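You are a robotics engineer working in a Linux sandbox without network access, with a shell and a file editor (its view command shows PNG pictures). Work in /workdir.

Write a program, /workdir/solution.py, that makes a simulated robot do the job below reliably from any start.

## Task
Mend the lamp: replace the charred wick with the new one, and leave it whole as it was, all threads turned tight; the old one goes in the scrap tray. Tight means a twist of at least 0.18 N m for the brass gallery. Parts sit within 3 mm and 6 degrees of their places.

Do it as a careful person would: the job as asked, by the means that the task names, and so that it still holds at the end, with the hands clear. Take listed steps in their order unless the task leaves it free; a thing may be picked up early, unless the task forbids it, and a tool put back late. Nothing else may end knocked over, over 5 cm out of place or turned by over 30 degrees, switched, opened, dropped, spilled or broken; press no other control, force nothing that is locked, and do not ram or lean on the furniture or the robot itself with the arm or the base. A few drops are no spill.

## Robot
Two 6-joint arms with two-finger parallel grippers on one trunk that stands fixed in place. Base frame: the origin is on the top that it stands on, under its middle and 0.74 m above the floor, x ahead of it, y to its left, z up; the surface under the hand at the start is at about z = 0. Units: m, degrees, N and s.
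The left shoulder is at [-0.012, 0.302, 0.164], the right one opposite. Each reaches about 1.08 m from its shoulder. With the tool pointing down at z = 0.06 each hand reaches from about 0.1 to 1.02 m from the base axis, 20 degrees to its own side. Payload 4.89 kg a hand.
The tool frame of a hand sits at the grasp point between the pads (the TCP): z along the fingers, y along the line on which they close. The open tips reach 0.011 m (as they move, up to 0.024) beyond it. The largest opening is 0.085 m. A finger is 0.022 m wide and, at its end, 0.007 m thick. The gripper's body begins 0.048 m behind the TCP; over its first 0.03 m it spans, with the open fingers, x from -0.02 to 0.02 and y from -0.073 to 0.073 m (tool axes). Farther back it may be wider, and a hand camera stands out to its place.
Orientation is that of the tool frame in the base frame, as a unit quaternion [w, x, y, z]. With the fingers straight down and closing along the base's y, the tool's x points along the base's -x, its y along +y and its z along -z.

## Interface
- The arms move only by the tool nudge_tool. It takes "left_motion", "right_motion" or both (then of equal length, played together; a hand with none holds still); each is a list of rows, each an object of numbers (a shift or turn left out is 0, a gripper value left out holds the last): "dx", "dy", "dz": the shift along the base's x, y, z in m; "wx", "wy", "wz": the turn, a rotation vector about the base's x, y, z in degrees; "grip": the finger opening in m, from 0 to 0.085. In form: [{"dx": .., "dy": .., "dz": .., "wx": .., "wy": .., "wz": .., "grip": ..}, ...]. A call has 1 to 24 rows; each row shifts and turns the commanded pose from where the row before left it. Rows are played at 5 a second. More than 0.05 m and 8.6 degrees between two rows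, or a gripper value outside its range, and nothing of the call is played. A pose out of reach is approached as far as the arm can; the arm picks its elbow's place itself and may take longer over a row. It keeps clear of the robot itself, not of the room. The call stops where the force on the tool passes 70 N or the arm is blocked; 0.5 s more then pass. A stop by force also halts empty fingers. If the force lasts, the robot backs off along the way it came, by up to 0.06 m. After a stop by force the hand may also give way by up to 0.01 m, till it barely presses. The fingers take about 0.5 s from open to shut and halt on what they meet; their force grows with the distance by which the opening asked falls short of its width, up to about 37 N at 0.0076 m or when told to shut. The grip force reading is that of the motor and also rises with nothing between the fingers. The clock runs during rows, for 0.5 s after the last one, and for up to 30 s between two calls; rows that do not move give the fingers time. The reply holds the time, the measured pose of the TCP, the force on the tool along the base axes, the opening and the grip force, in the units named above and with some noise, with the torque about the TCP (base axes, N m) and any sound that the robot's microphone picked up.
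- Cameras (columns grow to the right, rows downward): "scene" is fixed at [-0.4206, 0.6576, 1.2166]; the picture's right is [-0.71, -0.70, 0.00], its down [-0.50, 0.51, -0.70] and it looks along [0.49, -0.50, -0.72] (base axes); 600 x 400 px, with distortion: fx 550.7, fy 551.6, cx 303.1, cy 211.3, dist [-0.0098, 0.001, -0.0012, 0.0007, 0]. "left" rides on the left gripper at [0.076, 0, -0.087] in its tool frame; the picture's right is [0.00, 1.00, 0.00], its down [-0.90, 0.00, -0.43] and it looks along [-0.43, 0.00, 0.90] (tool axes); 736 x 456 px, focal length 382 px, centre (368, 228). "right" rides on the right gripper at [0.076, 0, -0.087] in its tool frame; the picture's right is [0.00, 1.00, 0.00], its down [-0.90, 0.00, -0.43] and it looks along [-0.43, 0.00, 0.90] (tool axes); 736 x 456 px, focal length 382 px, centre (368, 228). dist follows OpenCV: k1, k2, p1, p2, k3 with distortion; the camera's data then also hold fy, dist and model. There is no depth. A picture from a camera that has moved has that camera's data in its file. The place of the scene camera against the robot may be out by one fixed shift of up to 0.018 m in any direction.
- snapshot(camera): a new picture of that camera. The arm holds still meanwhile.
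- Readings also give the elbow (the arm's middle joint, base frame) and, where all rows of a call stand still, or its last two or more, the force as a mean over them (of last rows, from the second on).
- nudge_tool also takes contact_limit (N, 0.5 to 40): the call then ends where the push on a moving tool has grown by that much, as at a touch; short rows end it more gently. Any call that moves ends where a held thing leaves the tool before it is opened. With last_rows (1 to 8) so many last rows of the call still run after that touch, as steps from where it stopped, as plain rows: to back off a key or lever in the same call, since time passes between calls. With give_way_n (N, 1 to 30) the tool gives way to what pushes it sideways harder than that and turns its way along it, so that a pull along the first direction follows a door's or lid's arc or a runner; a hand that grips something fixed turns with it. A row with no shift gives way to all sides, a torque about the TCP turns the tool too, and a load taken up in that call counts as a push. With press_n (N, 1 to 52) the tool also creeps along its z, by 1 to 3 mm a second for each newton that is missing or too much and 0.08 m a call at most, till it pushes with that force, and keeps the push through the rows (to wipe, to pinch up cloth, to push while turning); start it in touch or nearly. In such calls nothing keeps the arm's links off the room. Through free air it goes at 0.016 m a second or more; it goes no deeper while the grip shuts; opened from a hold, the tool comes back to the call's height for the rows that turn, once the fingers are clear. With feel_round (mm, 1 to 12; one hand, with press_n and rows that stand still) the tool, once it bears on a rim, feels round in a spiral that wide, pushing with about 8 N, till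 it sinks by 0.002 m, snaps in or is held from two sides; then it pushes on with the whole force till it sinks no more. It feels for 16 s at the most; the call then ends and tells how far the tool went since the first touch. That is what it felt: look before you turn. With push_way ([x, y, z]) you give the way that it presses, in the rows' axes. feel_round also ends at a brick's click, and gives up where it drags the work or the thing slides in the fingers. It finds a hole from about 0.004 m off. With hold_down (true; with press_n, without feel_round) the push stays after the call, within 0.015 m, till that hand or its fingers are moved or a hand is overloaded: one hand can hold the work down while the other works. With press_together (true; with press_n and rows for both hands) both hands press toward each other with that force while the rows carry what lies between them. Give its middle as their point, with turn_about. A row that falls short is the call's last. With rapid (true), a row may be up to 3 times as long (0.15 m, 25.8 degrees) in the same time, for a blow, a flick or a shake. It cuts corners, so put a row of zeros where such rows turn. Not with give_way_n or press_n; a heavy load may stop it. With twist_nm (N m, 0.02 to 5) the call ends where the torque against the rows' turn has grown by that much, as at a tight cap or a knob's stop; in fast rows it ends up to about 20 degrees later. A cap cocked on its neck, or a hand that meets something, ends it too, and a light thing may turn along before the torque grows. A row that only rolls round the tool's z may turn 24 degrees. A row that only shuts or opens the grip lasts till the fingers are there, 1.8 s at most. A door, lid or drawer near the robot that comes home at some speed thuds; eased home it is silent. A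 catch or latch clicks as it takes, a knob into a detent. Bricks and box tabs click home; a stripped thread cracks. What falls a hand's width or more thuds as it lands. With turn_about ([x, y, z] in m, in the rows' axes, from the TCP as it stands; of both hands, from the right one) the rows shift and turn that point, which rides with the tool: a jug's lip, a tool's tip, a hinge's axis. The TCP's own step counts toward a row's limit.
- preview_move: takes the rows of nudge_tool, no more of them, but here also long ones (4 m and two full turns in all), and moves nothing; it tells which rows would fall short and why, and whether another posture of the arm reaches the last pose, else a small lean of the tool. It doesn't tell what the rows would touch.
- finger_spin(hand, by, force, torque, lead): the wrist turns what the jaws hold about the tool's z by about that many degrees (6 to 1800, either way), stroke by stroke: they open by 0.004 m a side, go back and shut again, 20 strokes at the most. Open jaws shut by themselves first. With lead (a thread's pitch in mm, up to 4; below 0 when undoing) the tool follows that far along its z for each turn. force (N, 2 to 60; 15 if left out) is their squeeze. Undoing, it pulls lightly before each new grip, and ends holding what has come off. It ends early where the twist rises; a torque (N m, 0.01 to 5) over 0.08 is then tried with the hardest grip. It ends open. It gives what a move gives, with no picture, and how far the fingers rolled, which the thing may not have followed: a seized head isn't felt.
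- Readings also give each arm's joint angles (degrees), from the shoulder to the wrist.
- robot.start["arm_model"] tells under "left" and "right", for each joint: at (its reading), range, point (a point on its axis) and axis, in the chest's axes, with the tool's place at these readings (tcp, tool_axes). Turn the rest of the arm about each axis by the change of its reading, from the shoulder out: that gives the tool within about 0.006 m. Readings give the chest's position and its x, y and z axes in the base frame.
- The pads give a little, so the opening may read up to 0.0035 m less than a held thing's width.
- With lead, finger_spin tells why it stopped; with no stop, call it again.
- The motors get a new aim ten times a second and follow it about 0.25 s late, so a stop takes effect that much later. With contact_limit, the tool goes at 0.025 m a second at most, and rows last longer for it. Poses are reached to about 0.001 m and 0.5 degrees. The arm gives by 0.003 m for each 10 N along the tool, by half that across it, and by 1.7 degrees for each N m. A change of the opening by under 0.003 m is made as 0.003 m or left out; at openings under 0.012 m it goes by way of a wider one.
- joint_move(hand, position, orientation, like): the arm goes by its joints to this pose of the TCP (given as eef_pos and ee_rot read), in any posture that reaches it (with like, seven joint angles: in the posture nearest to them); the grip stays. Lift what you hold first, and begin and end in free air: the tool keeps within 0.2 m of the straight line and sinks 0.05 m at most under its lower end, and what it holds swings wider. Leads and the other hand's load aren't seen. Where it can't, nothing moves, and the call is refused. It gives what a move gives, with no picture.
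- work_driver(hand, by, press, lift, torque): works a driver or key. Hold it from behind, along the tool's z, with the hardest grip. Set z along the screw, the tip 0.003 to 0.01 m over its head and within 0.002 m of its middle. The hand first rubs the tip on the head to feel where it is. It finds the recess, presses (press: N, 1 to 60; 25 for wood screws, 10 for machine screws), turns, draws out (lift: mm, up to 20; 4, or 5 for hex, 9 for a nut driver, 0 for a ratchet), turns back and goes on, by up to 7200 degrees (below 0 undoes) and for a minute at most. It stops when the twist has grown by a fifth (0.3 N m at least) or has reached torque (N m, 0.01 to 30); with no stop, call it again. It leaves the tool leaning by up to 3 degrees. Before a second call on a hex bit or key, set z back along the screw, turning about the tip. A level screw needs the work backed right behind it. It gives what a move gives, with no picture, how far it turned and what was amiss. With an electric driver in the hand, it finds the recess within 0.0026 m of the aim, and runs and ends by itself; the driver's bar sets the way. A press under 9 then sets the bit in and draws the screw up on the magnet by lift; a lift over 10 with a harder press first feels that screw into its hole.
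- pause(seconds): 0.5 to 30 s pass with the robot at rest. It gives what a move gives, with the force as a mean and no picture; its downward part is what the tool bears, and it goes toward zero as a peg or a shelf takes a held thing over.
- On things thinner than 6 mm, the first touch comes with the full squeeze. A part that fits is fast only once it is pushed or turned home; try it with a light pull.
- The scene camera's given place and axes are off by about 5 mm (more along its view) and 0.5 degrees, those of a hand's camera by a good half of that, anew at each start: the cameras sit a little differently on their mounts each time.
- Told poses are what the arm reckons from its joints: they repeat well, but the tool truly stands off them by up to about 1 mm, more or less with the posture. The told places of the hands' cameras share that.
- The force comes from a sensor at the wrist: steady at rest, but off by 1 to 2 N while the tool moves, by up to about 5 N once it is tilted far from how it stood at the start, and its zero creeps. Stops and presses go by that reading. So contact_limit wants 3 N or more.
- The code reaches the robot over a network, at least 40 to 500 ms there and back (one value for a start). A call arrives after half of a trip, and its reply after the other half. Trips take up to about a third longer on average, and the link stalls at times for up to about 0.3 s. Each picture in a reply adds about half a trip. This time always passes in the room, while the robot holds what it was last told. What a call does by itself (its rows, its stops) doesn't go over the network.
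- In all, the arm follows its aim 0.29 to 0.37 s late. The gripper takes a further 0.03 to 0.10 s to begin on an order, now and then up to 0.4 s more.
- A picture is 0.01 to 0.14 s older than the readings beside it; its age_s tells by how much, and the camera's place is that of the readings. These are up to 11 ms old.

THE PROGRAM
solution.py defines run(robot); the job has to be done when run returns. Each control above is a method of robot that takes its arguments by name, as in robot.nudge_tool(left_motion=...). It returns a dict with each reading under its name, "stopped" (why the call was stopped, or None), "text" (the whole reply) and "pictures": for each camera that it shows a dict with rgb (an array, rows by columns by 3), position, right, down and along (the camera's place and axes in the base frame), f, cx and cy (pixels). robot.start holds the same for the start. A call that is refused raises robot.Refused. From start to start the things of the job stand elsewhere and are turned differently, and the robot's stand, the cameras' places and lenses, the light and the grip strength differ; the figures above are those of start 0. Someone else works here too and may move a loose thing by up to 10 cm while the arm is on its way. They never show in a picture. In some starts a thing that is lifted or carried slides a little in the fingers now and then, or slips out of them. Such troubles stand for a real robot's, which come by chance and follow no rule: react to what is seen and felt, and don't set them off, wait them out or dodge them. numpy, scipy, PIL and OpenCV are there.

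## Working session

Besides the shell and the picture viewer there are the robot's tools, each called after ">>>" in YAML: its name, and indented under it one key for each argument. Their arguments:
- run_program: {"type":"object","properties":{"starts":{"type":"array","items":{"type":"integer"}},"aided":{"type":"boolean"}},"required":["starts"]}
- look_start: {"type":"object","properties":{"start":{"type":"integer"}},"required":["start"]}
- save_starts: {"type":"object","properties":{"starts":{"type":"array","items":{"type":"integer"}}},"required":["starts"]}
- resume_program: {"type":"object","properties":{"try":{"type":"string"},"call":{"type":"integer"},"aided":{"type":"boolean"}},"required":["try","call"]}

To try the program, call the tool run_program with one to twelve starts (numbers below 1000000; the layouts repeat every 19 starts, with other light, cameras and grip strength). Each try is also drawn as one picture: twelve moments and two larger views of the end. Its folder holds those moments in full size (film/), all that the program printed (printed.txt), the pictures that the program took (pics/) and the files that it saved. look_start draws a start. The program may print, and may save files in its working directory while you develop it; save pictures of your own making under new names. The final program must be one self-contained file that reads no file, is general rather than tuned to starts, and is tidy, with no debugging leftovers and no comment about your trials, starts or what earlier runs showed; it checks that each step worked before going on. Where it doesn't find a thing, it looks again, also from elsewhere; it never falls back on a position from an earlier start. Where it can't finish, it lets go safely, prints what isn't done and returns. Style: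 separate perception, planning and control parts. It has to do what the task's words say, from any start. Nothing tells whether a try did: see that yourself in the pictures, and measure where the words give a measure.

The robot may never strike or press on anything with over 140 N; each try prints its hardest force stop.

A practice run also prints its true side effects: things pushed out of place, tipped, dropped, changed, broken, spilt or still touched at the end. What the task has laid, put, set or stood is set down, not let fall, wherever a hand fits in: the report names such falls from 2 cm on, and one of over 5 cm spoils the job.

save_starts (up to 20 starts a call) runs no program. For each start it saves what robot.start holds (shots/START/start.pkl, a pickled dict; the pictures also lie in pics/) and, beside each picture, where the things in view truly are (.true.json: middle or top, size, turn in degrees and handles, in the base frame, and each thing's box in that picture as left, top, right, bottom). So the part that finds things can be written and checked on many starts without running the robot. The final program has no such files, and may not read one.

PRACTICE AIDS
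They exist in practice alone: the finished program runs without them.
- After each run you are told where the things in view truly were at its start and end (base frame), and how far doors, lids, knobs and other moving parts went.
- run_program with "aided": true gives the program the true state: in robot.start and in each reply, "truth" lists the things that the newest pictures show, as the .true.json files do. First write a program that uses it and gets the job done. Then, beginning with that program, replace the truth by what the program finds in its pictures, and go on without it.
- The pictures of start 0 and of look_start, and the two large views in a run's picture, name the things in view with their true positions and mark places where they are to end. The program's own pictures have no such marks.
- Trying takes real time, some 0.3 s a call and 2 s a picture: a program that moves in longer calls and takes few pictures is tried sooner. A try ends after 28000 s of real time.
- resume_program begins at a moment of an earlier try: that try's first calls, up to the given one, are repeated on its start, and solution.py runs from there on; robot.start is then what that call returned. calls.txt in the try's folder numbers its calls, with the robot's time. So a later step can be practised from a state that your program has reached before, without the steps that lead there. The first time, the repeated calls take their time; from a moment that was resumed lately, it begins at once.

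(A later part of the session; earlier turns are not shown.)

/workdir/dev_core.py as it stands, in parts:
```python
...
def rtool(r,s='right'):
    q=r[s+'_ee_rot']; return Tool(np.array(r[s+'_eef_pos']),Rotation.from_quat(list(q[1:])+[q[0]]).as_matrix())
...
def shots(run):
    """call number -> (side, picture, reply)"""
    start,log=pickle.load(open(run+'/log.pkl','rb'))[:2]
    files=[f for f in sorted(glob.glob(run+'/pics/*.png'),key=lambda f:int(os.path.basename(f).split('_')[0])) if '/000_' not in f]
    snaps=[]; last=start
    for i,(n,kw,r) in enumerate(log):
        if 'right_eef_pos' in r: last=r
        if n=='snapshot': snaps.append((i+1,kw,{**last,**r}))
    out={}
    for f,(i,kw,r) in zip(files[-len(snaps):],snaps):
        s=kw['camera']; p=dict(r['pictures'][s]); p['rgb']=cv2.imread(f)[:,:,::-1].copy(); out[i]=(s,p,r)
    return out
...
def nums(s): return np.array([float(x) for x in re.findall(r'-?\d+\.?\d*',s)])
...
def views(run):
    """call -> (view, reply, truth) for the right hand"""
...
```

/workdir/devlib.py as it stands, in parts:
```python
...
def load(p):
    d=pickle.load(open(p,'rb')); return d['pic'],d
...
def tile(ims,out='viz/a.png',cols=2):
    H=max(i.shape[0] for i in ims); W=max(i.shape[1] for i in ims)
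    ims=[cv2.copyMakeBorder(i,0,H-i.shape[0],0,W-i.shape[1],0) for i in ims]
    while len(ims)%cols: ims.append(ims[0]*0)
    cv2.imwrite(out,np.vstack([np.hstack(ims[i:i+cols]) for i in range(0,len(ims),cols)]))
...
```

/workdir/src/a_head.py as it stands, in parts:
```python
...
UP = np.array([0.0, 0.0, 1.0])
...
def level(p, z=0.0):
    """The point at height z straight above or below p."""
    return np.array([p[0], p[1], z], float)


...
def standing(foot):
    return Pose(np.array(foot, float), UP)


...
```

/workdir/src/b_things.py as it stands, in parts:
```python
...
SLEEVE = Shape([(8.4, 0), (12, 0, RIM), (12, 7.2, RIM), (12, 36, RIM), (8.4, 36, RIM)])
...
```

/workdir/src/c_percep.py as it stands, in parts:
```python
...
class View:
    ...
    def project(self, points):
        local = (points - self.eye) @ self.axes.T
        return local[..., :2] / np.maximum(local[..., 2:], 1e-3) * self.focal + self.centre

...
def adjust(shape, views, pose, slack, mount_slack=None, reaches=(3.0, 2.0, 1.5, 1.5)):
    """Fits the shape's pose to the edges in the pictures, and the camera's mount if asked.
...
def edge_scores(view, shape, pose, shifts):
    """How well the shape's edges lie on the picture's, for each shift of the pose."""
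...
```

```bash
cd /workdir; grep -v 'preview' runs/028_start208/printed.txt | sed -n '/>> screw_tight/,$p' | sed -n '/>> take thimble/,$p' | head -48 | cut -c1-190; grep -v 'preview' runs/028_start208/printed.txt | sed -n '/>> take thimble/,/>> take gallery/p' | head -32 | cut -c1-190
```

```text
>> take thimble
  chose [ 400.04 -449.96   41.5 ] roll -2 lean 0
   #280 t=596 n=1 d=[0 0 0 0] 0.038-> [149.2 100.6 181.5] F [0.1, 0.0, 0.1] Tz -0.01 op 0.0379 0.1  
   #282 t=603 n=24 d=[ 250.8  -550.1     9.6  -155.55] -> [ 400.6 -450.   191.2] F [0.4, 0.3, 0.3] Tz 0.01 op 0.0379 0.0  
   #283 t=604 n=2 d=[0. 0. 0. 0.] -> [ 400.7 -449.9  191.3] F [0.2, 0.0, 0.1] Tz 0.01 op 0.0379 0.0  
  inplace thimble True [ 400.16 -450.3     0.  ] [0. 0. 1.] [0.86, 0.16]
   #285 t=607 n=5 d=[  0.   -0.3 -90.    0. ] -> [ 400.6 -450.1  101.7] F [-0.1, 0.2, 0.7] Tz 0.03 op 0.0379 0.0  
  inplace thimble True [ 399.97 -449.77   -0.01] [0. 0. 1.] [0.84, 0.26, 0.25]
   #287 t=609 n=1 d=[0 0 0 0] 0.038-> [ 400.5 -450.1  101.7] F [0.1, 0.0, 0.3] Tz 0.02 op 0.0379 0.1  
   #288 t=610 n=2 d=[-0.3  0.5  0.   0. ] -> [ 400.5 -450.1  101.7] F [0.1, -0.1, 0.4] Tz 0.03 op 0.0379 0.1  
   #289 t=614 n=13 d=[  0.   0. -60.   0.] {'contact_limit': 5.0}-> [ 400.2 -449.9   41.3] F [-0.1, 0.1, 0.3] Tz 0.0 op 0.0379 0.0  
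   #290 t=616 n=1 d=[0 0 0 0] 0.0-> [ 400.2 -449.8   41.3] F [-0.2, -0.2, 0.1] Tz 0.01 op 0.0 22.7  
TROUBLE the fingers did not shut on the thimble
Setback: the fingers did not shut on the thimble.
>> back_off
   #291 t=617 n=1 d=[0 0 0 0] 0.014-> [ 400.2 -449.8   41.3] F [0.0, -0.2, 0.1] Tz 0.01 op 0.0139 0.1  
   #292 t=621 n=13 d=[-0.2  0.2 60.   0. ] {'contact_limit': 8.0}-> [ 399.3 -449.7  101.3] F [-0.2, -0.3, -0.1] Tz 0.0 op 0.0139 0.1  
>> take thimble
  chose [ 399.97 -449.77   41.49] roll -2 lean 0
   #294 t=623 n=1 d=[0 0 0 0] 0.038-> [ 399.3 -449.6  101.2] F [0.1, -0.2, -0.1] Tz 0.0 op 0.0379 0.1  
   #296 t=626 n=5 d=[ 0.1 -0.2 89.9  0. ] -> [ 399.8 -449.4  191.5] F [0.3, -0.2, -0.3] Tz -0.02 op 0.0379 0.1  
  inplace thimble False [ 399.97 -449.77   -0.01] [0. 0. 1.] [0.18, 0.1, 0.07]
>> locate thimble
   #298 t=628 n=1 d=[0 0 0 0] 0.085-> [ 399.9 -449.5  191.3] F [0.1, -0.4, -0.6] Tz 0.0 op 0.0852 0.1  
  found thimble True (array([ 465.78, -357.99,    2.91]), array([-0.81, -0.01,  0.59]))
  chose [ 437.07 -358.19   35.3 ] roll 15 lean 19
   #302 t=632 n=1 d=[0 0 0 0] 0.038-> [ 399.9 -449.5  191.3] F [0.0, -0.2, -0.3] Tz 0.0 op 0.0384 0.1  
   #304 t=636 n=10 d=[-12.2   91.2  -14.5   29.83] -> [ 387.7 -358.1  177.3] F [0.9, -0.7, 1.8] Tz 0.06 op 0.0384 0.0  
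  inplace thimble True [ 467.18 -357.88    2.9 ] [-0.81 -0.    0.59] [0.36, 0.36, 0.34]
   #306 t=639 n=5 d=[ 31.     0.4  -85.1   -0.19] -> [ 418.3 -358.    91.6] F [0.9, -1.2, 1.6] Tz 0.07 op 0.0384 0.1  
  inplace thimble True [ 470.82 -357.71    2.99] [-0.81 -0.    0.59] [0.4, 0.39, 0.32]
   #308 t=641 n=1 d=[0 0 0 0] 0.038-> [ 418.3 -358.    91.7] F [0.9, -1.1, 1.8] Tz 0.07 op 0.0384 0.1  
   #309 t=642 n=2 d=[ 3.4  0.2  1.2 -0.1] -> [ 421.8 -357.6   92.8] F [0.8, -0.7, 1.8] Tz 0.02 op 0.0384 0.1  
   #310 t=646 n=13 d=[ 20.1   0.  -57.7   0. ] {'contact_limit': 5.0}-> [ 442.2 -357.9   35.8] F [0.4, -0.7, 1.5] Tz 0.06 op 0.0384 0.0  
   #311 t=647 n=1 d=[0 0 0 0] 0.0-> [ 442.1 -357.9   35.8] F [0.3, -0.9, 1.9] Tz 0.05 op 0.0256 27.3  
TROUBLE the fingers did not shut on the thimble
Setback: the fingers did not shut on the thimble.
>> back_off
   #312 t=649 n=1 d=[0 0 0 0] 0.0396-> [ 442.1 -357.9   35.7] F [0.2, -0.8, 1.6] Tz 0.06 op 0.0396 0.1  
   #313 t=652 n=12 d=[-19.5  -0.1  56.7   0. ] {'contact_limit': 8.0}-> [ 422.5 -357.9   91.7] F [0.8, -0.9, 1.6] Tz 0.04 op 0.0396 0.2  
>> take thimble
  chose [ 442.22 -357.77   35.47] roll 14 lean 19
   #316 t=655 n=1 d=[0 0 0 0] 0.038-> [ 422.6 -357.9   91.7] F [0.8, -0.7, 1.5] Tz 0.02 op 0.0396 0.0  
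   #318 t=658 n=8 d=[-29.2    0.    85.3    0.02] -> [ 393.4 -357.9  177.6] F [0.9, -1.2, 1.7] Tz 0.08 op 0.0396 0.0  
  inplace thimble True [ 468.45 -357.28    3.2 ] [-0.81  0.    0.59] [0.37, 0.32, 0.31]
   #320 t=660 n=5 d=[ 26.9    0.6  -85.    -0.11] -> [ 420.1 -357.3   92.4] F [0.5, -0.7, 1.8] Tz 0.06 op 0.0396 0.0  
  inplace thimble True [ 469.13 -357.84    2.96] [-0.8  0.   0.6] [0.43, 0.32, 0.32]
   #322 t=663 n=1 d=[0 0 0 0] 0.038-> [ 420.  -357.3   92.5] F [0.5, -1.0, 1.8] Tz 0.08 op 0.0396 0.2  
>> take thimble
   #77 t=172 n=1 d=[0 0 0 0] 0.085-> [ 429.8 -255.1  174.6] F [0.3, -0.3, 0.0] Tz -0.01 op 0.0852 0.0  
  chose [149.62 100.59 219.5 ] roll 60 lean 0
   #80 t=179 n=21 d=[-280.6  355.8   44.5  125.6] -> [149.3 100.5 219.5] F [0.5, -0.6, 0.0] Tz 0.01 op 0.0852 0.1  
  lamp True [149.78 100.7    0.  ] [0.87, 0.25, 0.23]
  top thimble (array([-0.11, -0.18,  0.16]), '0.2')
   #82 t=181 n=1 d=[0 0 0 0] 0.038-> [149.3 100.5 219.5] F [0.4, -0.4, 0.2] Tz 0.0 op 0.0379 0.2  
   #83 t=183 n=2 d=[0.2 0.1 0.  0. ] -> [149.4 101.4 219.3] F [0.5, -0.4, 0.3] Tz 0.02 op 0.0379 0.0  
   #84 t=186 n=13 d=[  0.   0. -60.   0.] {'contact_limit': 5.0}-> [149.4 101.2 159.1] F [0.2, -0.2, 0.4] Tz 0.04 op 0.0379 0.0  
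   #85 t=188 n=1 d=[0 0 0 0] 0.0-> [149.4 101.2 159.3] F [0.0, -0.3, 0.5] Tz 0.03 op 0.0175 27.9  
   #86 t=190 n=4 d=[ 0.  0. 16.  0.] {'contact_limit': 3.7}-> [149.3 101.1 175.4] F [0.3, -0.2, 0.0] Tz 0.0 op 0.0175 27.7  
   #87 t=192 n=3 d=[ 0.  0. 16.  0.] -> [149.5 101.2 190.9] F [0.2, -0.1, -0.3] Tz -0.03 op 0.0175 28.2  
>> park thimble
  chose [ 400.54 -450.31   41.3 ] roll -2 lean 0
   #90 t=199 n=24 d=[ 280.2  -450.9    14.8  -126.02] -> [ 429.9 -350.4  206.2] F [-0.1, 0.0, -0.2] Tz 0.03 op 0.0175 27.8  
   #91 t=202 n=10 d=[ -29.3  -100.3   -65.    -29.45] -> [ 400.7 -450.3  141.5] F [-0.1, 0.0, -0.1] Tz 0.01 op 0.0175 27.5  
  held [ 0.53  0.29 41.63] [-0.02  0.28] q 0.75
   #93 t=205 n=5 d=[ -0.4  -0.3 -79.7   0. ] -> [ 400.4 -450.3   61.5] F [0.0, 0.0, 0.1] Tz 0.02 op 0.0175 27.7  
   #94 t=209 n=15 d=[  0.   0. -28.   0.] {'contact_limit': 3.0}-> [ 400.3 -450.5   41.1] F [0.1, -0.4, 1.2] Tz 0.02 op 0.0175 28.1 stopped in row 14 (right hand): the force on the tool chan
   #95 t=210 n=1 d=[0 0 0 0] 0.0315-> [ 400.3 -450.5   41.1] F [-0.1, -0.2, 0.6] Tz 0.02 op 0.0312 0.0  
   #96 t=213 n=7 d=[-0.1 -0.5 60.   0. ] -> [ 400.1 -451.   101.4] F [0.1, -0.2, -0.1] Tz -0.01 op 0.0312 0.0  
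  inplace thimble True [ 400.04 -449.96    0.  ] [0. 0. 1.] [0.85, 0.27, 0.19]
>> take gallery
>> take thimble
  chose [ 400.04 -449.96   41.5 ] roll -2 lean 0
   #280 t=596 n=1 d=[0 0 0 0] 0.038-> [149.2 100.6 181.5] F [0.1, 0.0, 0.1] Tz -0.01 op 0.0379 0.1  
   #282 t=603 n=24 d=[ 250.8  -550.1     9.6  -155.55] -> [ 400.6 -450.   191.2] F [0.4, 0.3, 0.3] Tz 0.01 op 0.0379 0.0  
   #283 t=604 n=2 d=[0. 0. 0. 0.] -> [ 400.7 -449.9  191.3] F [0.2, 0.0, 0.1] Tz 0.01 op 0.0379 0.0  
  inplace thimble True [ 400.16 -450.3     0.  ] [0. 0. 1.] [0.86, 0.16]
   #285 t=607 n=5 d=[  0.   -0.3 -90.    0. ] -> [ 400.6 -450.1  101.7] F [-0.1, 0.2, 0.7] Tz 0.03 op 0.0379 0.0  
  inplace thimble True [ 399.97 -449.77   -0.01] [0. 0. 1.] [0.84, 0.26, 0.25]
   #287 t=609 n=1 d=[0 0 0 0] 0.038-> [ 400.5 -450.1  101.7] F [0.1, 0.0, 0.3] Tz 0.02 op 0.0379 0.1  
```

```bash
cd /workdir; grep -v 'preview' runs/028_start204/printed.txt | sed -n '/>> take new wick/,/>> take gallery/p' | grep -v '^   #.*-> .*op 0.085' | cut -c1-170 | head -90; echo; grep -v 'preview' runs/028_start207/printed.txt | sed -n '/>> fit new wick/,/>> take gallery/p' | cut -c1-170 | head -50
```

```text
>> take new wick
  chose [ -2.75 198.06  43.37] roll 6 lean 12
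   #169 t=294 n=1 d=[0 0 0 0] 0.044-> [  99.7 -169.8  106.6] F [0.3, 0.0, -0.4] Tz -0.01 op 0.044 0.2  
   #171 t=298 n=16 d=[-102.7   398.9    83.5    44.82] -> [ -2.7 229.2 189.6] F [0.1, -0.6, -0.1] Tz 0.0 op 0.044 0.1  
  inplace new wick True [  0.24 195.18   0.07] [0. 0. 1.] [0.95, 0.01]
   #173 t=300 n=5 d=[  2.9  -18.2  -87.9    0.01] -> [  0.4 211.2 102.1] F [0.0, 0.0, -0.2] Tz 0.02 op 0.044 0.0  
  inplace new wick True [  0.26 195.37   0.14] [0. 0. 1.] [0.87]
   #175 t=301 n=1 d=[0 0 0 0] 0.044-> [  0.4 211.1 102.1] F [-0.5, -0.2, -0.1] Tz 0.03 op 0.044 0.1  
   #176 t=302 n=2 d=[0.   0.2  0.   0.01] -> [  0.4 211.1 102.1] F [-0.2, -0.1, -0.2] Tz 0.02 op 0.044 0.2  
   #177 t=306 n=12 d=[  0.  -12.5 -58.6   0. ] {'contact_limit': 5.0}-> [  0.4 199.3  43.3] F [0.2, 0.0, 0.1] Tz 0.01 op 0.044 0.1  
   #178 t=307 n=1 d=[0 0 0 0] 0.014-> [  0.4 199.3  43.3] F [0.2, -0.5, 0.1] Tz 0.01 op 0.0236 21.8  
   #179 t=309 n=7 d=[ 0.   6.2 29.3  0. ] -> [  0.1 205.4  72.9] F [-0.1, -0.6, -0.8] Tz 0.01 op 0.0236 21.5  
   #180 t=311 n=5 d=[ 0.   18.8  88.1   0.01] -> [  0.  224.  160.8] F [0.0, 0.0, -0.2] Tz 0.0 op 0.0236 22.1  
>> fit new wick
>> park new wick
  chose [266.96 243.4   43.16] roll -1 lean 12
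   #183 t=316 n=18 d=[266.7   19.6  -17.7  -29.99] -> [266.8 243.6 143.1] F [-0.1, -0.1, -0.3] Tz 0.01 op 0.0236 22.1  
  held [-5.12  0.02 43.62] [12.1  -0.18] q 0.77
   #185 t=318 n=5 d=[  0.1    0.3  -79.4    0.03] -> [266.8 244.   63.7] F [-0.1, -0.1, 0.0] Tz 0.03 op 0.0236 21.5  
   #186 t=322 n=15 d=[  0.   0. -28.   0.] {'contact_limit': 3.0}-> [266.9 243.9  43.2] F [0.0, -0.3, 0.6] Tz 0.02 op 0.0236 22.0 stopped in row 13 (right hand): the forc
   #187 t=323 n=1 d=[0 0 0 0] 0.0376-> [266.8 243.9  43.2] F [-0.2, -0.4, 0.1] Tz 0.03 op 0.038 0.0  
   #188 t=325 n=7 d=[ 6.3 10.8 58.7  0. ] -> [272.9 254.5 102. ] F [0.0, -0.3, -0.5] Tz -0.01 op 0.038 0.2  
  inplace new wick True [264.28 240.34   0.02] [0. 0. 1.] [0.84, 0.05, 0.05]
>> take new wick
  chose [264.28 240.34  42.02] roll 58 lean 0
   #191 t=327 n=1 d=[0 0 0 0] 0.044-> [273.2 254.5 102.1] F [-0.1, -0.2, -0.6] Tz -0.01 op 0.044 0.2  
   #193 t=330 n=15 d=[ -9.  -14.2  90.1  59.6] -> [264.1 240.4 192.1] F [0.4, -0.2, -0.3] Tz -0.01 op 0.044 0.1  
  inplace new wick True [263.95 240.56   0.03] [0. 0. 1.] [0.96, 0.11]
   #195 t=332 n=5 d=[ -0.3    0.2  -90.     0.03] -> [263.9 240.2 102.2] F [-0.1, -0.2, 0.1] Tz 0.01 op 0.044 0.1  
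  inplace new wick True [264.2  240.57  -0.  ] [0. 0. 1.] [0.95, 0.25, 0.23]
   #197 t=334 n=1 d=[0 0 0 0] 0.044-> [263.9 240.3 102.1] F [0.3, -0.1, -0.2] Tz 0.01 op 0.044 0.1  
   #198 t=335 n=2 d=[0.3  0.1  0.   0.03] -> [263.9 240.3 102.1] F [-0.1, 0.0, -0.3] Tz 0.01 op 0.044 0.2  
   #199 t=338 n=13 d=[  0.    0.  -60.1   0. ] {'contact_limit': 5.0}-> [263.8 240.4  41.7] F [0.0, -0.3, 0.1] Tz 0.02 op 0.044 0.1  
   #200 t=339 n=1 d=[0 0 0 0] 0.014-> [263.7 240.4  41.7] F [0.1, -0.3, 0.1] Tz 0.02 op 0.014 0.1  
TROUBLE the fingers did not shut on the new wick
Setback: the fingers did not shut on the new wick.
>> back_off
   #201 t=340 n=1 d=[0 0 0 0] 0.028-> [263.7 240.5  41.7] F [-0.1, -0.3, 0.3] Tz 0.01 op 0.028 0.0  
   #202 t=343 n=12 d=[ 0.2 -0.1 60.   0. ] {'contact_limit': 8.0}-> [264.3 240.6 101.9] F [0.4, -0.2, -0.5] Tz -0.01 op 0.028 0.1  
>> take new wick
  chose [264.2  240.57  42.  ] roll 58 lean 0
   #204 t=345 n=1 d=[0 0 0 0] 0.044-> [264.3 240.7 101.8] F [0.4, -0.2, -0.4] Tz -0.01 op 0.044 0.0  
   #206 t=347 n=5 d=[-0.2   0.1  90.    0.03] -> [264.3 240.6 192.5] F [0.0, -0.3, -0.3] Tz -0.01 op 0.044 0.1  
  inplace new wick False [264.2  240.57  -0.  ] [0. 0. 1.] [0.06, 0.02, 0.01]
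>> locate new wick
  found new wick True (array([239.04, 188.85,   0.  ]), array([0., 0., 1.]))
  chose [239.04 188.85  42.  ] roll 149 lean 0
   #211 t=351 n=1 d=[0 0 0 0] 0.044-> [264.5 240.5 192.1] F [0.1, -0.2, -0.6] Tz -0.01 op 0.0444 0.1  
   #213 t=355 n=17 d=[-25.1  -51.7   -0.1   89.95] -> [239.6 188.9 192.2] F [0.1, -0.6, -0.2] Tz 0.0 op 0.0444 0.0  
  inplace new wick True [239.   188.88   0.02] [0. 0. 1.] [0.83, 0.03]
   #215 t=357 n=5 d=[ -0.2    0.   -90.     0.04] -> [238.8 188.8 101.8] F [0.1, -0.3, -0.1] Tz 0.02 op 0.0444 0.0  
  inplace new wick True [239.29 188.68  -0.09] [0. 0. 1.] [0.8, 0.31, 0.29]
   #217 t=358 n=1 d=[0 0 0 0] 0.044-> [238.7 188.8 101.9] F [0.2, -0.4, -0.1] Tz 0.02 op 0.0444 0.0  
   #218 t=359 n=2 d=[ 0.3  -0.2   0.   -0.05] -> [238.7 188.8 101.8] F [0.3, -0.2, 0.0] Tz 0.01 op 0.0444 0.2  
   #219 t=362 n=13 d=[  0.    0.  -60.1   0. ] {'contact_limit': 5.0}-> [239.3 188.7  41.9] F [0.4, -0.2, 0.0] Tz 0.01 op 0.0444 0.0  
   #220 t=364 n=1 d=[0 0 0 0] 0.014-> [239.3 188.7  41.8] F [0.6, -0.1, -0.2] Tz 0.01 op 0.024 21.6  
   #221 t=366 n=7 d=[ 0.  0. 30.  0.] -> [239.3 188.9  71.7] F [0.0, -0.5, -0.5] Tz -0.01 op 0.024 21.0  
   #222 t=368 n=5 d=[ 0.2   0.   90.1  -0.05] -> [239.1 188.4 161.8] F [0.3, -0.1, -0.7] Tz -0.01 op 0.024 21.3  
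>> fit new wick
  chose [148.71  99.68 198.89] roll 60 lean 0
   #225 t=372 n=17 d=[-90.6  -88.9   37.   -84.39] -> [148.8  99.6 198.6] F [0.1, -0.3, 0.1] Tz 0.01 op 0.024 21.6  
  held [-0.61  0.01 41.86] [ 0.75 -0.02] q 0.85
  lamp True [148.72  99.71   0.  ] [0.81, 0.28, 0.25]
   #227 t=373 n=2 d=[  0.   0. -19.   0.] -> [149.1  99.9 180. ] F [0.1, -0.7, 0.1] Tz 0.02 op 0.024 21.1  
   #228 t=378 n=20 d=[  0.    0.  -58.1   0. ] {'contact_limit': 3.5}-> [149.2  99.7 127. ] F [0.3, -0.1, 0.6] Tz 0.02 op 0.024 20.8 stopped in row 20 (right hand): the f
  INSERT new wick True 0.1
   #229 t=379 n=1 d=[0 0 0 0] 0.038-> [149.2  99.7 126.9] F [0.2, -0.1, 0.2] Tz 0.02 op 0.038 0.1  
   #230 t=381 n=7 d=[ 0.  0. 60.  0.] -> [148.7  99.5 186.9] F [0.3, -0.1, -0.6] Tz -0.01 op 0.038 0.1  
  chose [148.72  99.71 187.  ] roll 60 lean 0
  lamp True [148.77  99.79   0.  ] [0.8, 0.27, 0.26]
  top new wick (array([0.08, 0.15, 7.57]), '0.4')
TROUBLE the new wick does not sit right
Setback: the new wick does not sit right.
>> back_off
>> take new wick
  chose [148.77  99.79 187.  ] roll 60 lean 0
  lamp True [148.77  99.8    0.  ] [0.79, 0.25, 0.22]
  top new wick (array([0.08, 0.14, 7.57]), '0.4')
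   #242 t=389 n=1 d=[0 0 0 0] 0.044-> [148.8  99.9 186.6] F [0.1, -0.4, -0.5] Tz 0.0 op 0.044 0.0  
   #243 t=390 n=2 d=[ 0.5  0.7  0.  -0. ] -> [148.8 101.  186.5] F [-0.1, -0.2, -0.4] Tz 0.01 op 0.0444 0.0  
   #244 t=393 n=11 d=[ -0.3  -0.3 -52.4   0. ] {'contact_limit': 5.0}-> [149.2 100.1 134.6] F [0.1, -0.5, 0.0] Tz 0.01 op 0.044 0.0  
   #245 t=394 n=1 d=[0 0 0 0] 0.014-> [149.2 100.2 134.7] F [0.1, -0.5, 0.4] Tz 0.02 op 0.024 20.9  
   #246 t=397 n=9 d=[ 0.   0.  41.4  0. ] {'contact_limit': 3.6}-> [148.8  99.8 176.1] F [0.2, -0.2, -0.5] Tz 0.0 op 0.024 21.4  
   #247 t=398 n=3 d=[ 0.  0. 16.  0.] -> [149.1 100.2 191.9] F [-0.1, -0.1, -0.7] Tz 0.01 op 0.024 21.7  
>> fit new wick
  chose [148.77  99.8  199.13] roll 60 lean 0
   #250 t=399 n=2 d=[-0.1  -0.4   7.3   0.03] -> [149.  100.  199.1] F [0.1, -0.1, -0.5] Tz -0.01 op 0.024 21.3  
  held [ 0.04 -0.23 49.75] [0.   0.12] q 0.82
  lamp True [148.61 100.04   0.  ] [0.83, 0.29, 0.26]
   #252 t=401 n=2 d=[ -0.4   0.1 -11.4   0. ] -> [148.  100.1 187.9] F [0.2, -0.3, 0.0] Tz 0.02 op 0.024 21.3  

>> fit new wick
  chose [150.19  99.49 199.64] roll 60 lean 0
   #186 t=356 n=15 d=[ -69.2  -216.8    37.6    65.42] -> [150.1  99.1 199.6] F [-0.2, -0.1, 0.6] Tz 0.04 op 0.0235 34.0  
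  held [-0.14  0.2  43.31] [0.23 0.17] q 0.83
  lamp True [150.12  99.29   0.  ] [0.81, 0.29, 0.28]
   #188 t=357 n=2 d=[  0.2   0.1 -18.3   0. ] -> [150.4  99.4 181.3] F [-0.2, 0.0, -0.5] Tz 0.03 op 0.0235 33.5  
   #189 t=362 n=20 d=[  0.   0. -58.   0.] {'contact_limit': 3.5}-> [150.5  99.6 127.5] F [-0.2, 0.1, 1.1] Tz 0.03 op 0.0235 34.2 stopped in row 20 (right hand): the forc
  INSERT new wick True -0.8
   #190 t=364 n=1 d=[0 0 0 0] 0.0375-> [150.4  99.6 127.5] F [0.0, 0.4, 0.4] Tz 0.03 op 0.0381 0.1  
   #191 t=366 n=7 d=[ 0.  0. 60.  0.] -> [150.1  99.4 186.9] F [-0.3, -0.2, -0.8] Tz 0.01 op 0.0381 0.0  
   #192 t=367 n=1 d=[0 0 0 0] 0.085-> [150.   99.4 186.8] F [-0.3, -0.3, -1.0] Tz 0.01 op 0.0847 0.0  
  chose [150.12  99.29 187.  ] roll 60 lean 0
   #195 t=369 n=2 d=[-0.3  -0.2  -0.5   0.01] -> [150.   99.4 186.8] F [0.1, -0.2, -0.9] Tz 0.0 op 0.0847 0.1  
  lamp True [150.4   99.62   0.  ] [0.83, 0.25, 0.23]
  top new wick (array([-0.22,  0.03,  7.05]), '0.5')
TROUBLE the new wick does not sit right
Setback: the new wick does not sit right.
>> back_off
   #197 t=371 n=1 d=[0 0 0 0] 0.085-> [150.   99.4 186.8] F [-0.5, -0.2, -0.6] Tz 0.01 op 0.0847 0.0  
>> take new wick
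   #198 t=372 n=1 d=[0 0 0 0] 0.085-> [150.   99.4 186.8] F [-0.1, -0.3, -0.9] Tz 0.01 op 0.0847 0.1  
  chose [150.4   99.62 187.  ] roll 60 lean 0
   #201 t=374 n=2 d=[ 0.3   0.3   0.   -0.01] -> [150.   99.4 186.8] F [-0.3, -0.4, -0.8] Tz 0.01 op 0.0847 0.0  
  lamp True [150.37  99.62   0.  ] [0.83, 0.27, 0.26]
  top new wick (array([ 0.12, -0.27, -0.21]), '0.2')
   #203 t=376 n=1 d=[0 0 0 0] 0.044-> [150.6  99.6 186.8] F [-0.1, -0.2, -0.6] Tz 0.01 op 0.0445 0.0  
   #204 t=377 n=2 d=[ 0.1  0.1  0.  -0. ] -> [150.6  99.6 186.8] F [-0.2, -0.5, -0.4] Tz 0.01 op 0.0445 0.0  
   #205 t=380 n=12 d=[  0.    0.  -59.9   0. ] {'contact_limit': 5.0}-> [150.6  99.9 126.9] F [-0.5, -0.4, 0.2] Tz 0.03 op 0.0445 0.0  
   #206 t=382 n=1 d=[0 0 0 0] 0.014-> [150.6  99.9 126.8] F [-0.4, -0.1, 0.6] Tz 0.03 op 0.0235 32.2  
   #207 t=385 n=10 d=[ 0.  0. 49.  0.] {'contact_limit': 3.6}-> [150.4  99.5 175.6] F [-0.4, -0.1, -1.4] Tz 0.01 op 0.0235 31.9  
   #208 t=386 n=3 d=[ 0.  0. 16.  0.] -> [150.3  99.7 191.8] F [0.4, 0.1, -1.2] Tz 0.02 op 0.0235 31.7  
>> fit new wick
  chose [150.37  99.62 198.8 ] roll 60 lean 0
   #211 t=388 n=2 d=[-0.1   0.    6.8   0.01] -> [150.5  99.7 198.5] F [0.0, 0.1, -0.6] Tz 0.02 op 0.0235 32.2  
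  held [-0.2   0.14 41.98] [0.07 0.23] q 0.85
  lamp True [150.12  99.71   0.  ] [0.81, 0.31, 0.26]
   #213 t=390 n=2 d=[  0.1   0.1 -18.8  -0. ] -> [150.5  99.7 180.3] F [-0.3, 0.2, 0.0] Tz 0.01 op 0.0235 31.7  
   #214 t=395 n=20 d=[  0.    0.  -58.3   0. ] {'contact_limit': 3.5}-> [150.6  99.9 126.9] F [0.0, 0.0, 1.3] Tz 0.03 op 0.0235 31.9 stopped in row 20 (right hand): the f
  INSERT new wick True -0.1
   #215 t=396 n=1 d=[0 0 0 0] 0.0375-> [150.6  99.9 126.9] F [0.3, -0.2, -0.1] Tz 0.03 op 0.0381 0.0  
   #216 t=398 n=7 d=[ 0.  0. 60.  0.] -> [150.1  99.6 186.8] F [-0.2, 0.2, -0.9] Tz 0.02 op 0.0381 0.1  
   #217 t=400 n=1 d=[0 0 0 0] 0.085-> [150.1  99.6 186.8] F [-0.4, -0.3, -1.0] Tz 0.01 op 0.0853 0.1  
  chose [150.12  99.71 187.  ] roll 60 lean 0
   #220 t=401 n=2 d=[-0.4   0.    0.1   0.04] -> [150.1  99.6 186.8] F [-0.6, 0.3, -1.1] Tz 0.01 op 0.0853 0.1  
  lamp True [150.14  99.62   0.  ] [0.8, 0.26, 0.24]
  top new wick (array([0.13, 0.16, 0.04]), '0.4')
>> take gallery
```

```bash
cd /workdir; cat > t11.py <<'EOF'
from dev_core import *
V=views('runs/028_start208'); ims=[]
for k in (297,299,305,307,319,321):
    v=V[k][0](); c=v.project(np.array([.454,-.36,.015])); print(k,c); a=cv2.copyMakeBorder(np.ascontiguousarray(v.rgb[:,:,::-1]),100,100,100,100,0); x,y=(c+100).astype(int)
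    ims.append(cv2.resize(a[y-70:y+70,x-70:x+70],None,fx=3,fy=3,interpolation=cv2.INTER_CUBIC))
tile(ims,cols=3)
EOF
python t11.py; grep -v 'preview' runs/028_start201/printed.txt | sed -n '/>> fit thimble/,/>> take chimney/p' | grep -v 'd=\[ *0\. *0\. *[0-9]\|chose'| cut -c1-140 | head -70
```

```text
297 [515.24 165.67]
299 [515.83 167.26]
305 [361.65 177.24]
307 [360.42 233.65]
319 [362.36 170.91]
321 [358.03 228.96]
>> fit thimble
   #292 t=489 n=24 d=[ -4.1  489.7   44.9  130.42] -> [ 335.6 -125.2  206.8] F [0.7, -0.9, 0.1] Tz 0.01 op 0.0176 26.1  
   #293 t=492 n=11 d=[-187.3   123.6    -8.     49.37] -> [148.4  -1.1 197.9] F [0.4, -0.3, 0.1] Tz 0.02 op 0.0176 25.7  
  held [ 0.23  0.23 40.81] [0.07 0.2 ] q 0.63
  lamp True [148.52  -1.72   0.  ] [0.82, 0.3, 0.27]
   #295 t=494 n=2 d=[  0.1   0.2 -19.5   0. ] -> [148.4  -1.1 178.9] F [0.7, -0.1, 0.5] Tz 0.02 op 0.0176 26.0  
   #296 t=496 n=9 d=[  0.    0.  -25.1   0. ] {'contact_limit': 3.5}-> [148.5  -1.  169.7] F [0.2, -1.1, 1.0] Tz 0.0 op 0.0176 26.0 stopped 
  held [ 0.18  0.1  40.39] [ 0.06 -0.03] q 0.60
  INSERT thimble False 32.5
   #302 t=499 n=2 d=[-0.1  -0.5   7.    0.07] -> [148.3  -1.7 197.2] F [0.3, -0.5, -0.5] Tz 0.0 op 0.0176 25.9  
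  held [ 0.16  0.13 41.05] [ 0.05 -0.05] q 0.61
  lamp True [148.66  -1.59   0.  ] [0.83, 0.28, 0.28]
   #304 t=501 n=2 d=[ -0.2   0.7 -18.3  -0. ] -> [148.5  -1.7 179.3] F [0.3, -0.1, 0.2] Tz 0.02 op 0.0176 25.6  
   #305 t=503 n=9 d=[  0.    0.  -25.3   0. ] {'contact_limit': 3.5}-> [148.5  -1.2 169.9] F [0.6, -0.6, -0.3] Tz 0.01 op 0.0176 25.8 stoppe
  held [ 0.15  0.21 41.09] [ 0.03 -0.04] q 0.61
  INSERT thimble False 31.3
   #311 t=507 n=2 d=[ 0.3  -0.4   7.    0.06] -> [148.5  -1.3 197.5] F [-0.2, -0.2, -0.3] Tz -0.02 op 0.0176 25.9  
  held [ 0.16  0.15 40.64] [ 0.04 -0.21] q 0.62
  lamp True [148.71  -1.51   0.  ] [0.84, 0.28, 0.26]
   #313 t=508 n=2 d=[  0.1  -0.6 -19.3   0. ] -> [149.   -2.5 178.5] F [-0.2, -0.3, 0.5] Tz 0.01 op 0.0176 25.6  
   #314 t=510 n=9 d=[  0.    0.  -24.9   0. ] {'contact_limit': 3.5}-> [149.2  -2.  169.3] F [0.2, -0.7, 0.0] Tz -0.02 op 0.0176 25.4 stoppe
  held [ 0.19  0.13 40.69] [ 0.01 -0.24] q 0.46
  INSERT thimble False 31.8
   #320 t=514 n=2 d=[-0.1   0.7   7.    0.07] -> [149.3  -1.2 197.7] F [0.8, -0.5, 0.0] Tz -0.03 op 0.0176 25.4  
  held [ 0.19  0.14 40.49] [ 0.04 -0.28] q 0.56
  lamp True [148.6   -1.31   0.  ] [0.84, 0.3, 0.29]
   #322 t=516 n=2 d=[  0.2   1.  -19.2  -0. ] -> [148.3  -0.6 178.6] F [0.4, 0.0, 0.2] Tz -0.01 op 0.0176 25.8  
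   #323 t=517 n=9 d=[  0.    0.  -25.1   0. ] {'contact_limit': 3.5}-> [149.1  -0.8 170.1] F [0.4, -0.9, 0.3] Tz 0.0 op 0.0176 25.7 stopped 
  held [ 0.15  0.15 40.95] [ 0.01 -0.32] q 0.61
  INSERT thimble False 32.2
   #329 t=521 n=2 d=[-0.3  -0.8   7.   -0.01] -> [149.   -1.  198.4] F [0.4, -0.3, -0.5] Tz -0.01 op 0.0176 25.8  
  held [ 0.1   0.23 40.36] [-0.02 -0.31] q 0.58
  lamp True [148.47  -1.26   0.  ] [0.82, 0.28, 0.24]
   #331 t=523 n=2 d=[ -1.2  -0.2 -19.6  -0. ] -> [147.5  -1.  178.5] F [0.8, -0.4, 0.3] Tz 0.02 op 0.0176 25.4  
   #332 t=525 n=9 d=[  0.    0.  -25.1   0. ] {'contact_limit': 3.5}-> [147.9  -1.5 169.5] F [1.4, -0.9, -0.8] Tz 0.0 op 0.0176 25.9 stopped
  held [ 0.11  0.28 41.22] [-0.01 -0.28] q 0.67
  INSERT thimble False 32.5
   #338 t=529 n=2 d=[ 1.    0.1   7.   -0.09] -> [148.5  -1.7 198.7] F [0.5, -0.4, -0.4] Tz -0.04 op 0.0176 25.9  
  held [ 0.12  0.28 41.11] [ 0.   -0.38] q 0.63
  lamp True [148.72  -1.68   0.  ] [0.85, 0.28, 0.26]
   #340 t=530 n=2 d=[  1.1  -0.9 -19.2   0. ] -> [149.4  -2.7 179.9] F [0.6, -0.3, 0.4] Tz 0.01 op 0.0176 25.8  
   #341 t=532 n=9 d=[  0.    0.  -25.8   0. ] {'contact_limit': 3.5}-> [149.5  -1.8 169.9] F [-0.1, -0.4, 0.5] Tz -0.01 op 0.0176 26.0 stopp
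  held [ 0.06  0.29 41.08] [-0.03 -0.4 ] q 0.58
  INSERT thimble False 32.1
   #347 t=536 n=2 d=[-0.8   0.6   7.    0.03] -> [149.2  -2.1 198.1] F [0.5, -0.1, -0.3] Tz -0.02 op 0.0176 25.7  
  held [ 0.09  0.19 40.76] [ 0.02 -0.58] q 0.59
  lamp True [148.91  -1.73   0.  ] [0.82, 0.28, 0.27]
   #349 t=538 n=2 d=[ -0.5   1.2 -19.3   0. ] -> [148.6  -0.8 179.2] F [0.2, -0.5, 0.0] Tz 0.01 op 0.0176 25.8  
   #350 t=539 n=9 d=[  0.    0.  -25.4   0. ] {'contact_limit': 3.5}-> [148.9  -0.8 170.2] F [0.1, -0.9, 1.3] Tz -0.02 op 0.0176 25.5 stoppe
  held [ 0.01  0.38 40.67] [-0.05 -0.4 ] q 0.57
  INSERT thimble False 32.0
   #356 t=543 n=2 d=[ 0.5  -1.1   7.    0.04] -> [148.2  -1.9 198.2] F [0.7, -0.2, 0.0] Tz 0.0 op 0.0176 25.8  
  held [ 0.04  0.29 41.04] [-0.01 -0.57] q 0.65
  lamp True [148.63  -1.54   0.  ] [0.83, 0.31, 0.28]
   #358 t=545 n=2 d=[ -0.8  -1.  -18.8  -0. ] -> [148.1  -2.5 179.2] F [0.3, -0.6, 0.2] Tz 0.01 op 0.0176 26.2  
   #359 t=547 n=9 d=[  0.    0.  -25.2   0. ] {'contact_limit': 3.5}-> [148.1  -2.5 159.6] F [0.7, -0.3, 0.9] Tz 0.0 op 0.0176 25.9 stopped 
  INSERT thimble True 0.6
   #360 t=548 n=1 d=[0 0 0 0] 0.0316-> [148.1  -2.5 159.5] F [0.3, -0.4, 0.3] Tz -0.01 op 0.0316 0.0  
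   #362 t=552 n=1 d=[0 0 0 0] 0.085-> [147.8  -2.9 219.6] F [-0.1, -0.7, -0.1] Tz -0.01 op 0.0851 0.0  
   #365 t=553 n=2 d=[ 0.7  1.2 -0.1  0.1] -> [148.4  -1.  219.9] F [0.2, -0.6, -0.1] Tz -0.02 op 0.0851 0.1  
  lamp True [148.51  -1.64   0.  ] [0.83, 0.31, 0.27]
  top thimble (array([-0.3 , -0.39,  0.17]), '0.4')
>> take chimney
```

View /workdir/viz/a.png

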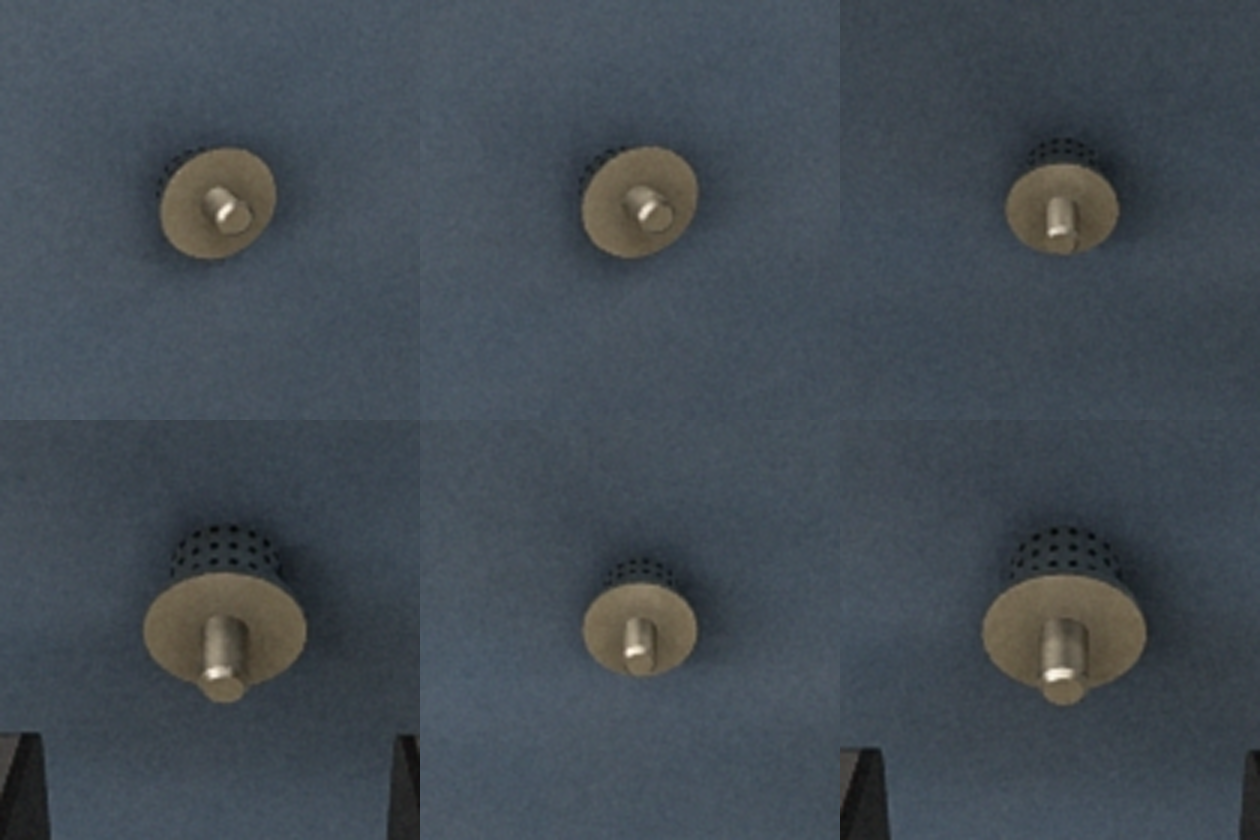

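```bash
cd /workdir; cat > ins2.py <<'EOF'
from dev_core import *
import matplotlib
EOF
cat > ins2.py <<'EOF'
from dev_core import *
rows={}
for run in sorted(glob.glob(sys.argv[1])):
    if not os.path.exists(run+'/log.pkl'): continue
    L=open(run+'/printed.txt').read().split('\n'); log=pickle.load(open(run+'/log.pkl','rb'))[1]; n=0; fit=False
    for l in L:
        if l.startswith('  lamp True'): lamp=nums(l)[:3]/1000; h0=held if 'held' in dir() else None; ins=None
        if l.startswith('  held'): held=nums(l)
        m=re.match(r"   #(\d+).*contact_limit': 3.5",l)
        if m: ins=int(m[1])
        m=re.match(r'  INSERT ([a-z ]+) (True|False)',l)
        if m:
            t=rtool(log[ins-1][2]); foot=t.position+t.rotation@(h0[:3]/1000); d=(level(foot)-lamp)@t.rotation*1000
            rows.setdefault(m[1],[]).append((run[5:],m[2]=='True',d[0],d[1]))
ims=[]
for k,a in rows.items():
    im=np.full((400,400,3),255,np.uint8); cv2.putText(im,k,(5,20),0,0.6,0); cv2.line(im,(200,0),(200,400),(200,200,200)); cv2.line(im,(0,200),(400,200),(200,200,200)); cv2.circle(im,(200,200),100,(200,200,200))
    for r,ok,x,y in a: cv2.circle(im,(int(200+100*x),int(200-100*y)),4,(0,160,0) if ok else (0,0,255),-1)
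    ims.append(im); b=np.array([x[1:] for x in a],float); print(k,len(a),'ok mean',b[b[:,0]>0,1:].mean(0),'stuck',int((b[:,0]==0).sum()),b[b[:,0]==0,1:].mean(0) if (b[:,0]==0).any() else '')
tile(ims,cols=3)
EOF
python ins2.py 'runs/02[4-8]*'; cat > t14.py <<'EOF'
from dev_core import *
for run in sorted(glob.glob('runs/02[78]*')):
    L=open(run+'/printed.txt').read().split('\n'); V=views(run); n=0; out=[]
    for l in L:
        m=re.match(r'   #(\d+)',l)
        if m: n=int(m[1])
        if l.startswith('  lamp True'): lamp=nums(l)[:3]/1000
        m=re.match(r'  top ([a-z]+ wick) (\(|None)',l)
        if m:
            k=min(j for j in V if j>n); v=V[k][0](); seat=standing(level(lamp,.085)); 
            sc=edge_scores(v,SLEEVE,seat,np.arange(0,0.0141,0.0005)[:,None]*UP)
            f=[adjust(SLEEVE,[v],standing(seat.foot+z*UP),(0.0007,0.0007,0.001,0.02,0.02)) for z in (0,0.0072)]
            out.append('%s %.2f/%.2f best %.1f %.2f | share %.2f %.2f'%(m[1][:3],sc[0],sc[14],sc.argmax()/2,sc.max(),f[0][1],f[1][1]))
    print(run[5:],out)
EOF
python t14.py
```

```text
new wick 17 ok mean [-0.22 -0.32] stuck 1 [ 0.05 -0.36]
gallery 14 ok mean [-0.17  0.26] stuck 0 
thimble 32 ok mean [0.11 0.14] stuck 18 [-0.12 -0.18]
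chimney 14 ok mean [-0.23 -0.19] stuck 0 
shade 12 ok mean [-0.49 -0.23] stuck 0 
027_start97 ['cha 0.67/0.63 best 0.0 0.67 | share 0.60 0.54', 'new 0.68/0.63 best 0.5 0.69 | share 0.71 0.58']
027_start98 ['cha 0.69/0.65 best 0.5 0.70 | share 0.73 0.65', 'new 0.63/0.58 best 0.0 0.63 | share 0.67 0.56']
027_start99 ['cha 0.70/0.65 best 0.0 0.70 | share 0.61 0.55', 'new 0.63/0.60 best 0.0 0.63 | share 0.72 0.55']
028_start200 ['cha 0.68/0.63 best 0.0 0.68 | share 0.71 0.63', 'new 0.61/0.57 best 0.5 0.62 | share 0.70 0.58']
028_start201 ['cha 0.65/0.58 best 0.0 0.65 | share 0.54 0.55', 'new 0.57/0.56 best 0.0 0.57 | share 0.70 0.61']
028_start202 ['cha 0.69/0.60 best 0.0 0.69 | share 0.68 0.59', 'new 0.65/0.57 best 0.5 0.66 | share 0.74 0.57']
028_start203 ['cha 0.69/0.62 best 0.0 0.69 | share 0.60 0.56', 'new 0.67/0.63 best 0.0 0.67 | share 0.72 0.60']
028_start204 ['cha 0.69/0.66 best 0.5 0.69 | share 0.62 0.55', 'new 0.60/0.61 best 7.5 0.62 | share 0.72 0.61', 'new 0.60/0.61 best 7.5 0.61 | share 0.73 0.56', 'new 0.59/0.58 best 0.0 0.59 | share 0.69 0.58']
028_start205 ['cha 0.70/0.67 best 0.0 0.70 | share 0.50 0.45', 'new 0.66/0.59 best 0.5 0.67 | share 0.61 0.42']
028_start206 ['cha 0.67/0.62 best 0.0 0.67 | share 0.69 0.60', 'new 0.66/0.62 best 0.0 0.66 | share 0.71 0.62']
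028_start207 ['cha 0.63/0.62 best 0.0 0.63 | share 0.67 0.53', 'new 0.60/0.60 best 7.0 0.60 | share 0.68 0.61', 'new 0.60/0.59 best 0.0 0.60 | share 0.67 0.61', 'new 0.60/0.57 best 0.0 0.60 | share 0.69 0.62']
028_start208 ['cha 0.63/0.59 best 0.0 0.63 | share 0.67 0.54', 'new 0.58/0.55 best 0.0 0.58 | share 0.72 0.58']
028_start209 ['cha 0.70/0.64 best 0.0 0.70 | share 0.71 0.65', 'new 0.66/0.61 best 0.5 0.68 | share 0.76 0.62']
```

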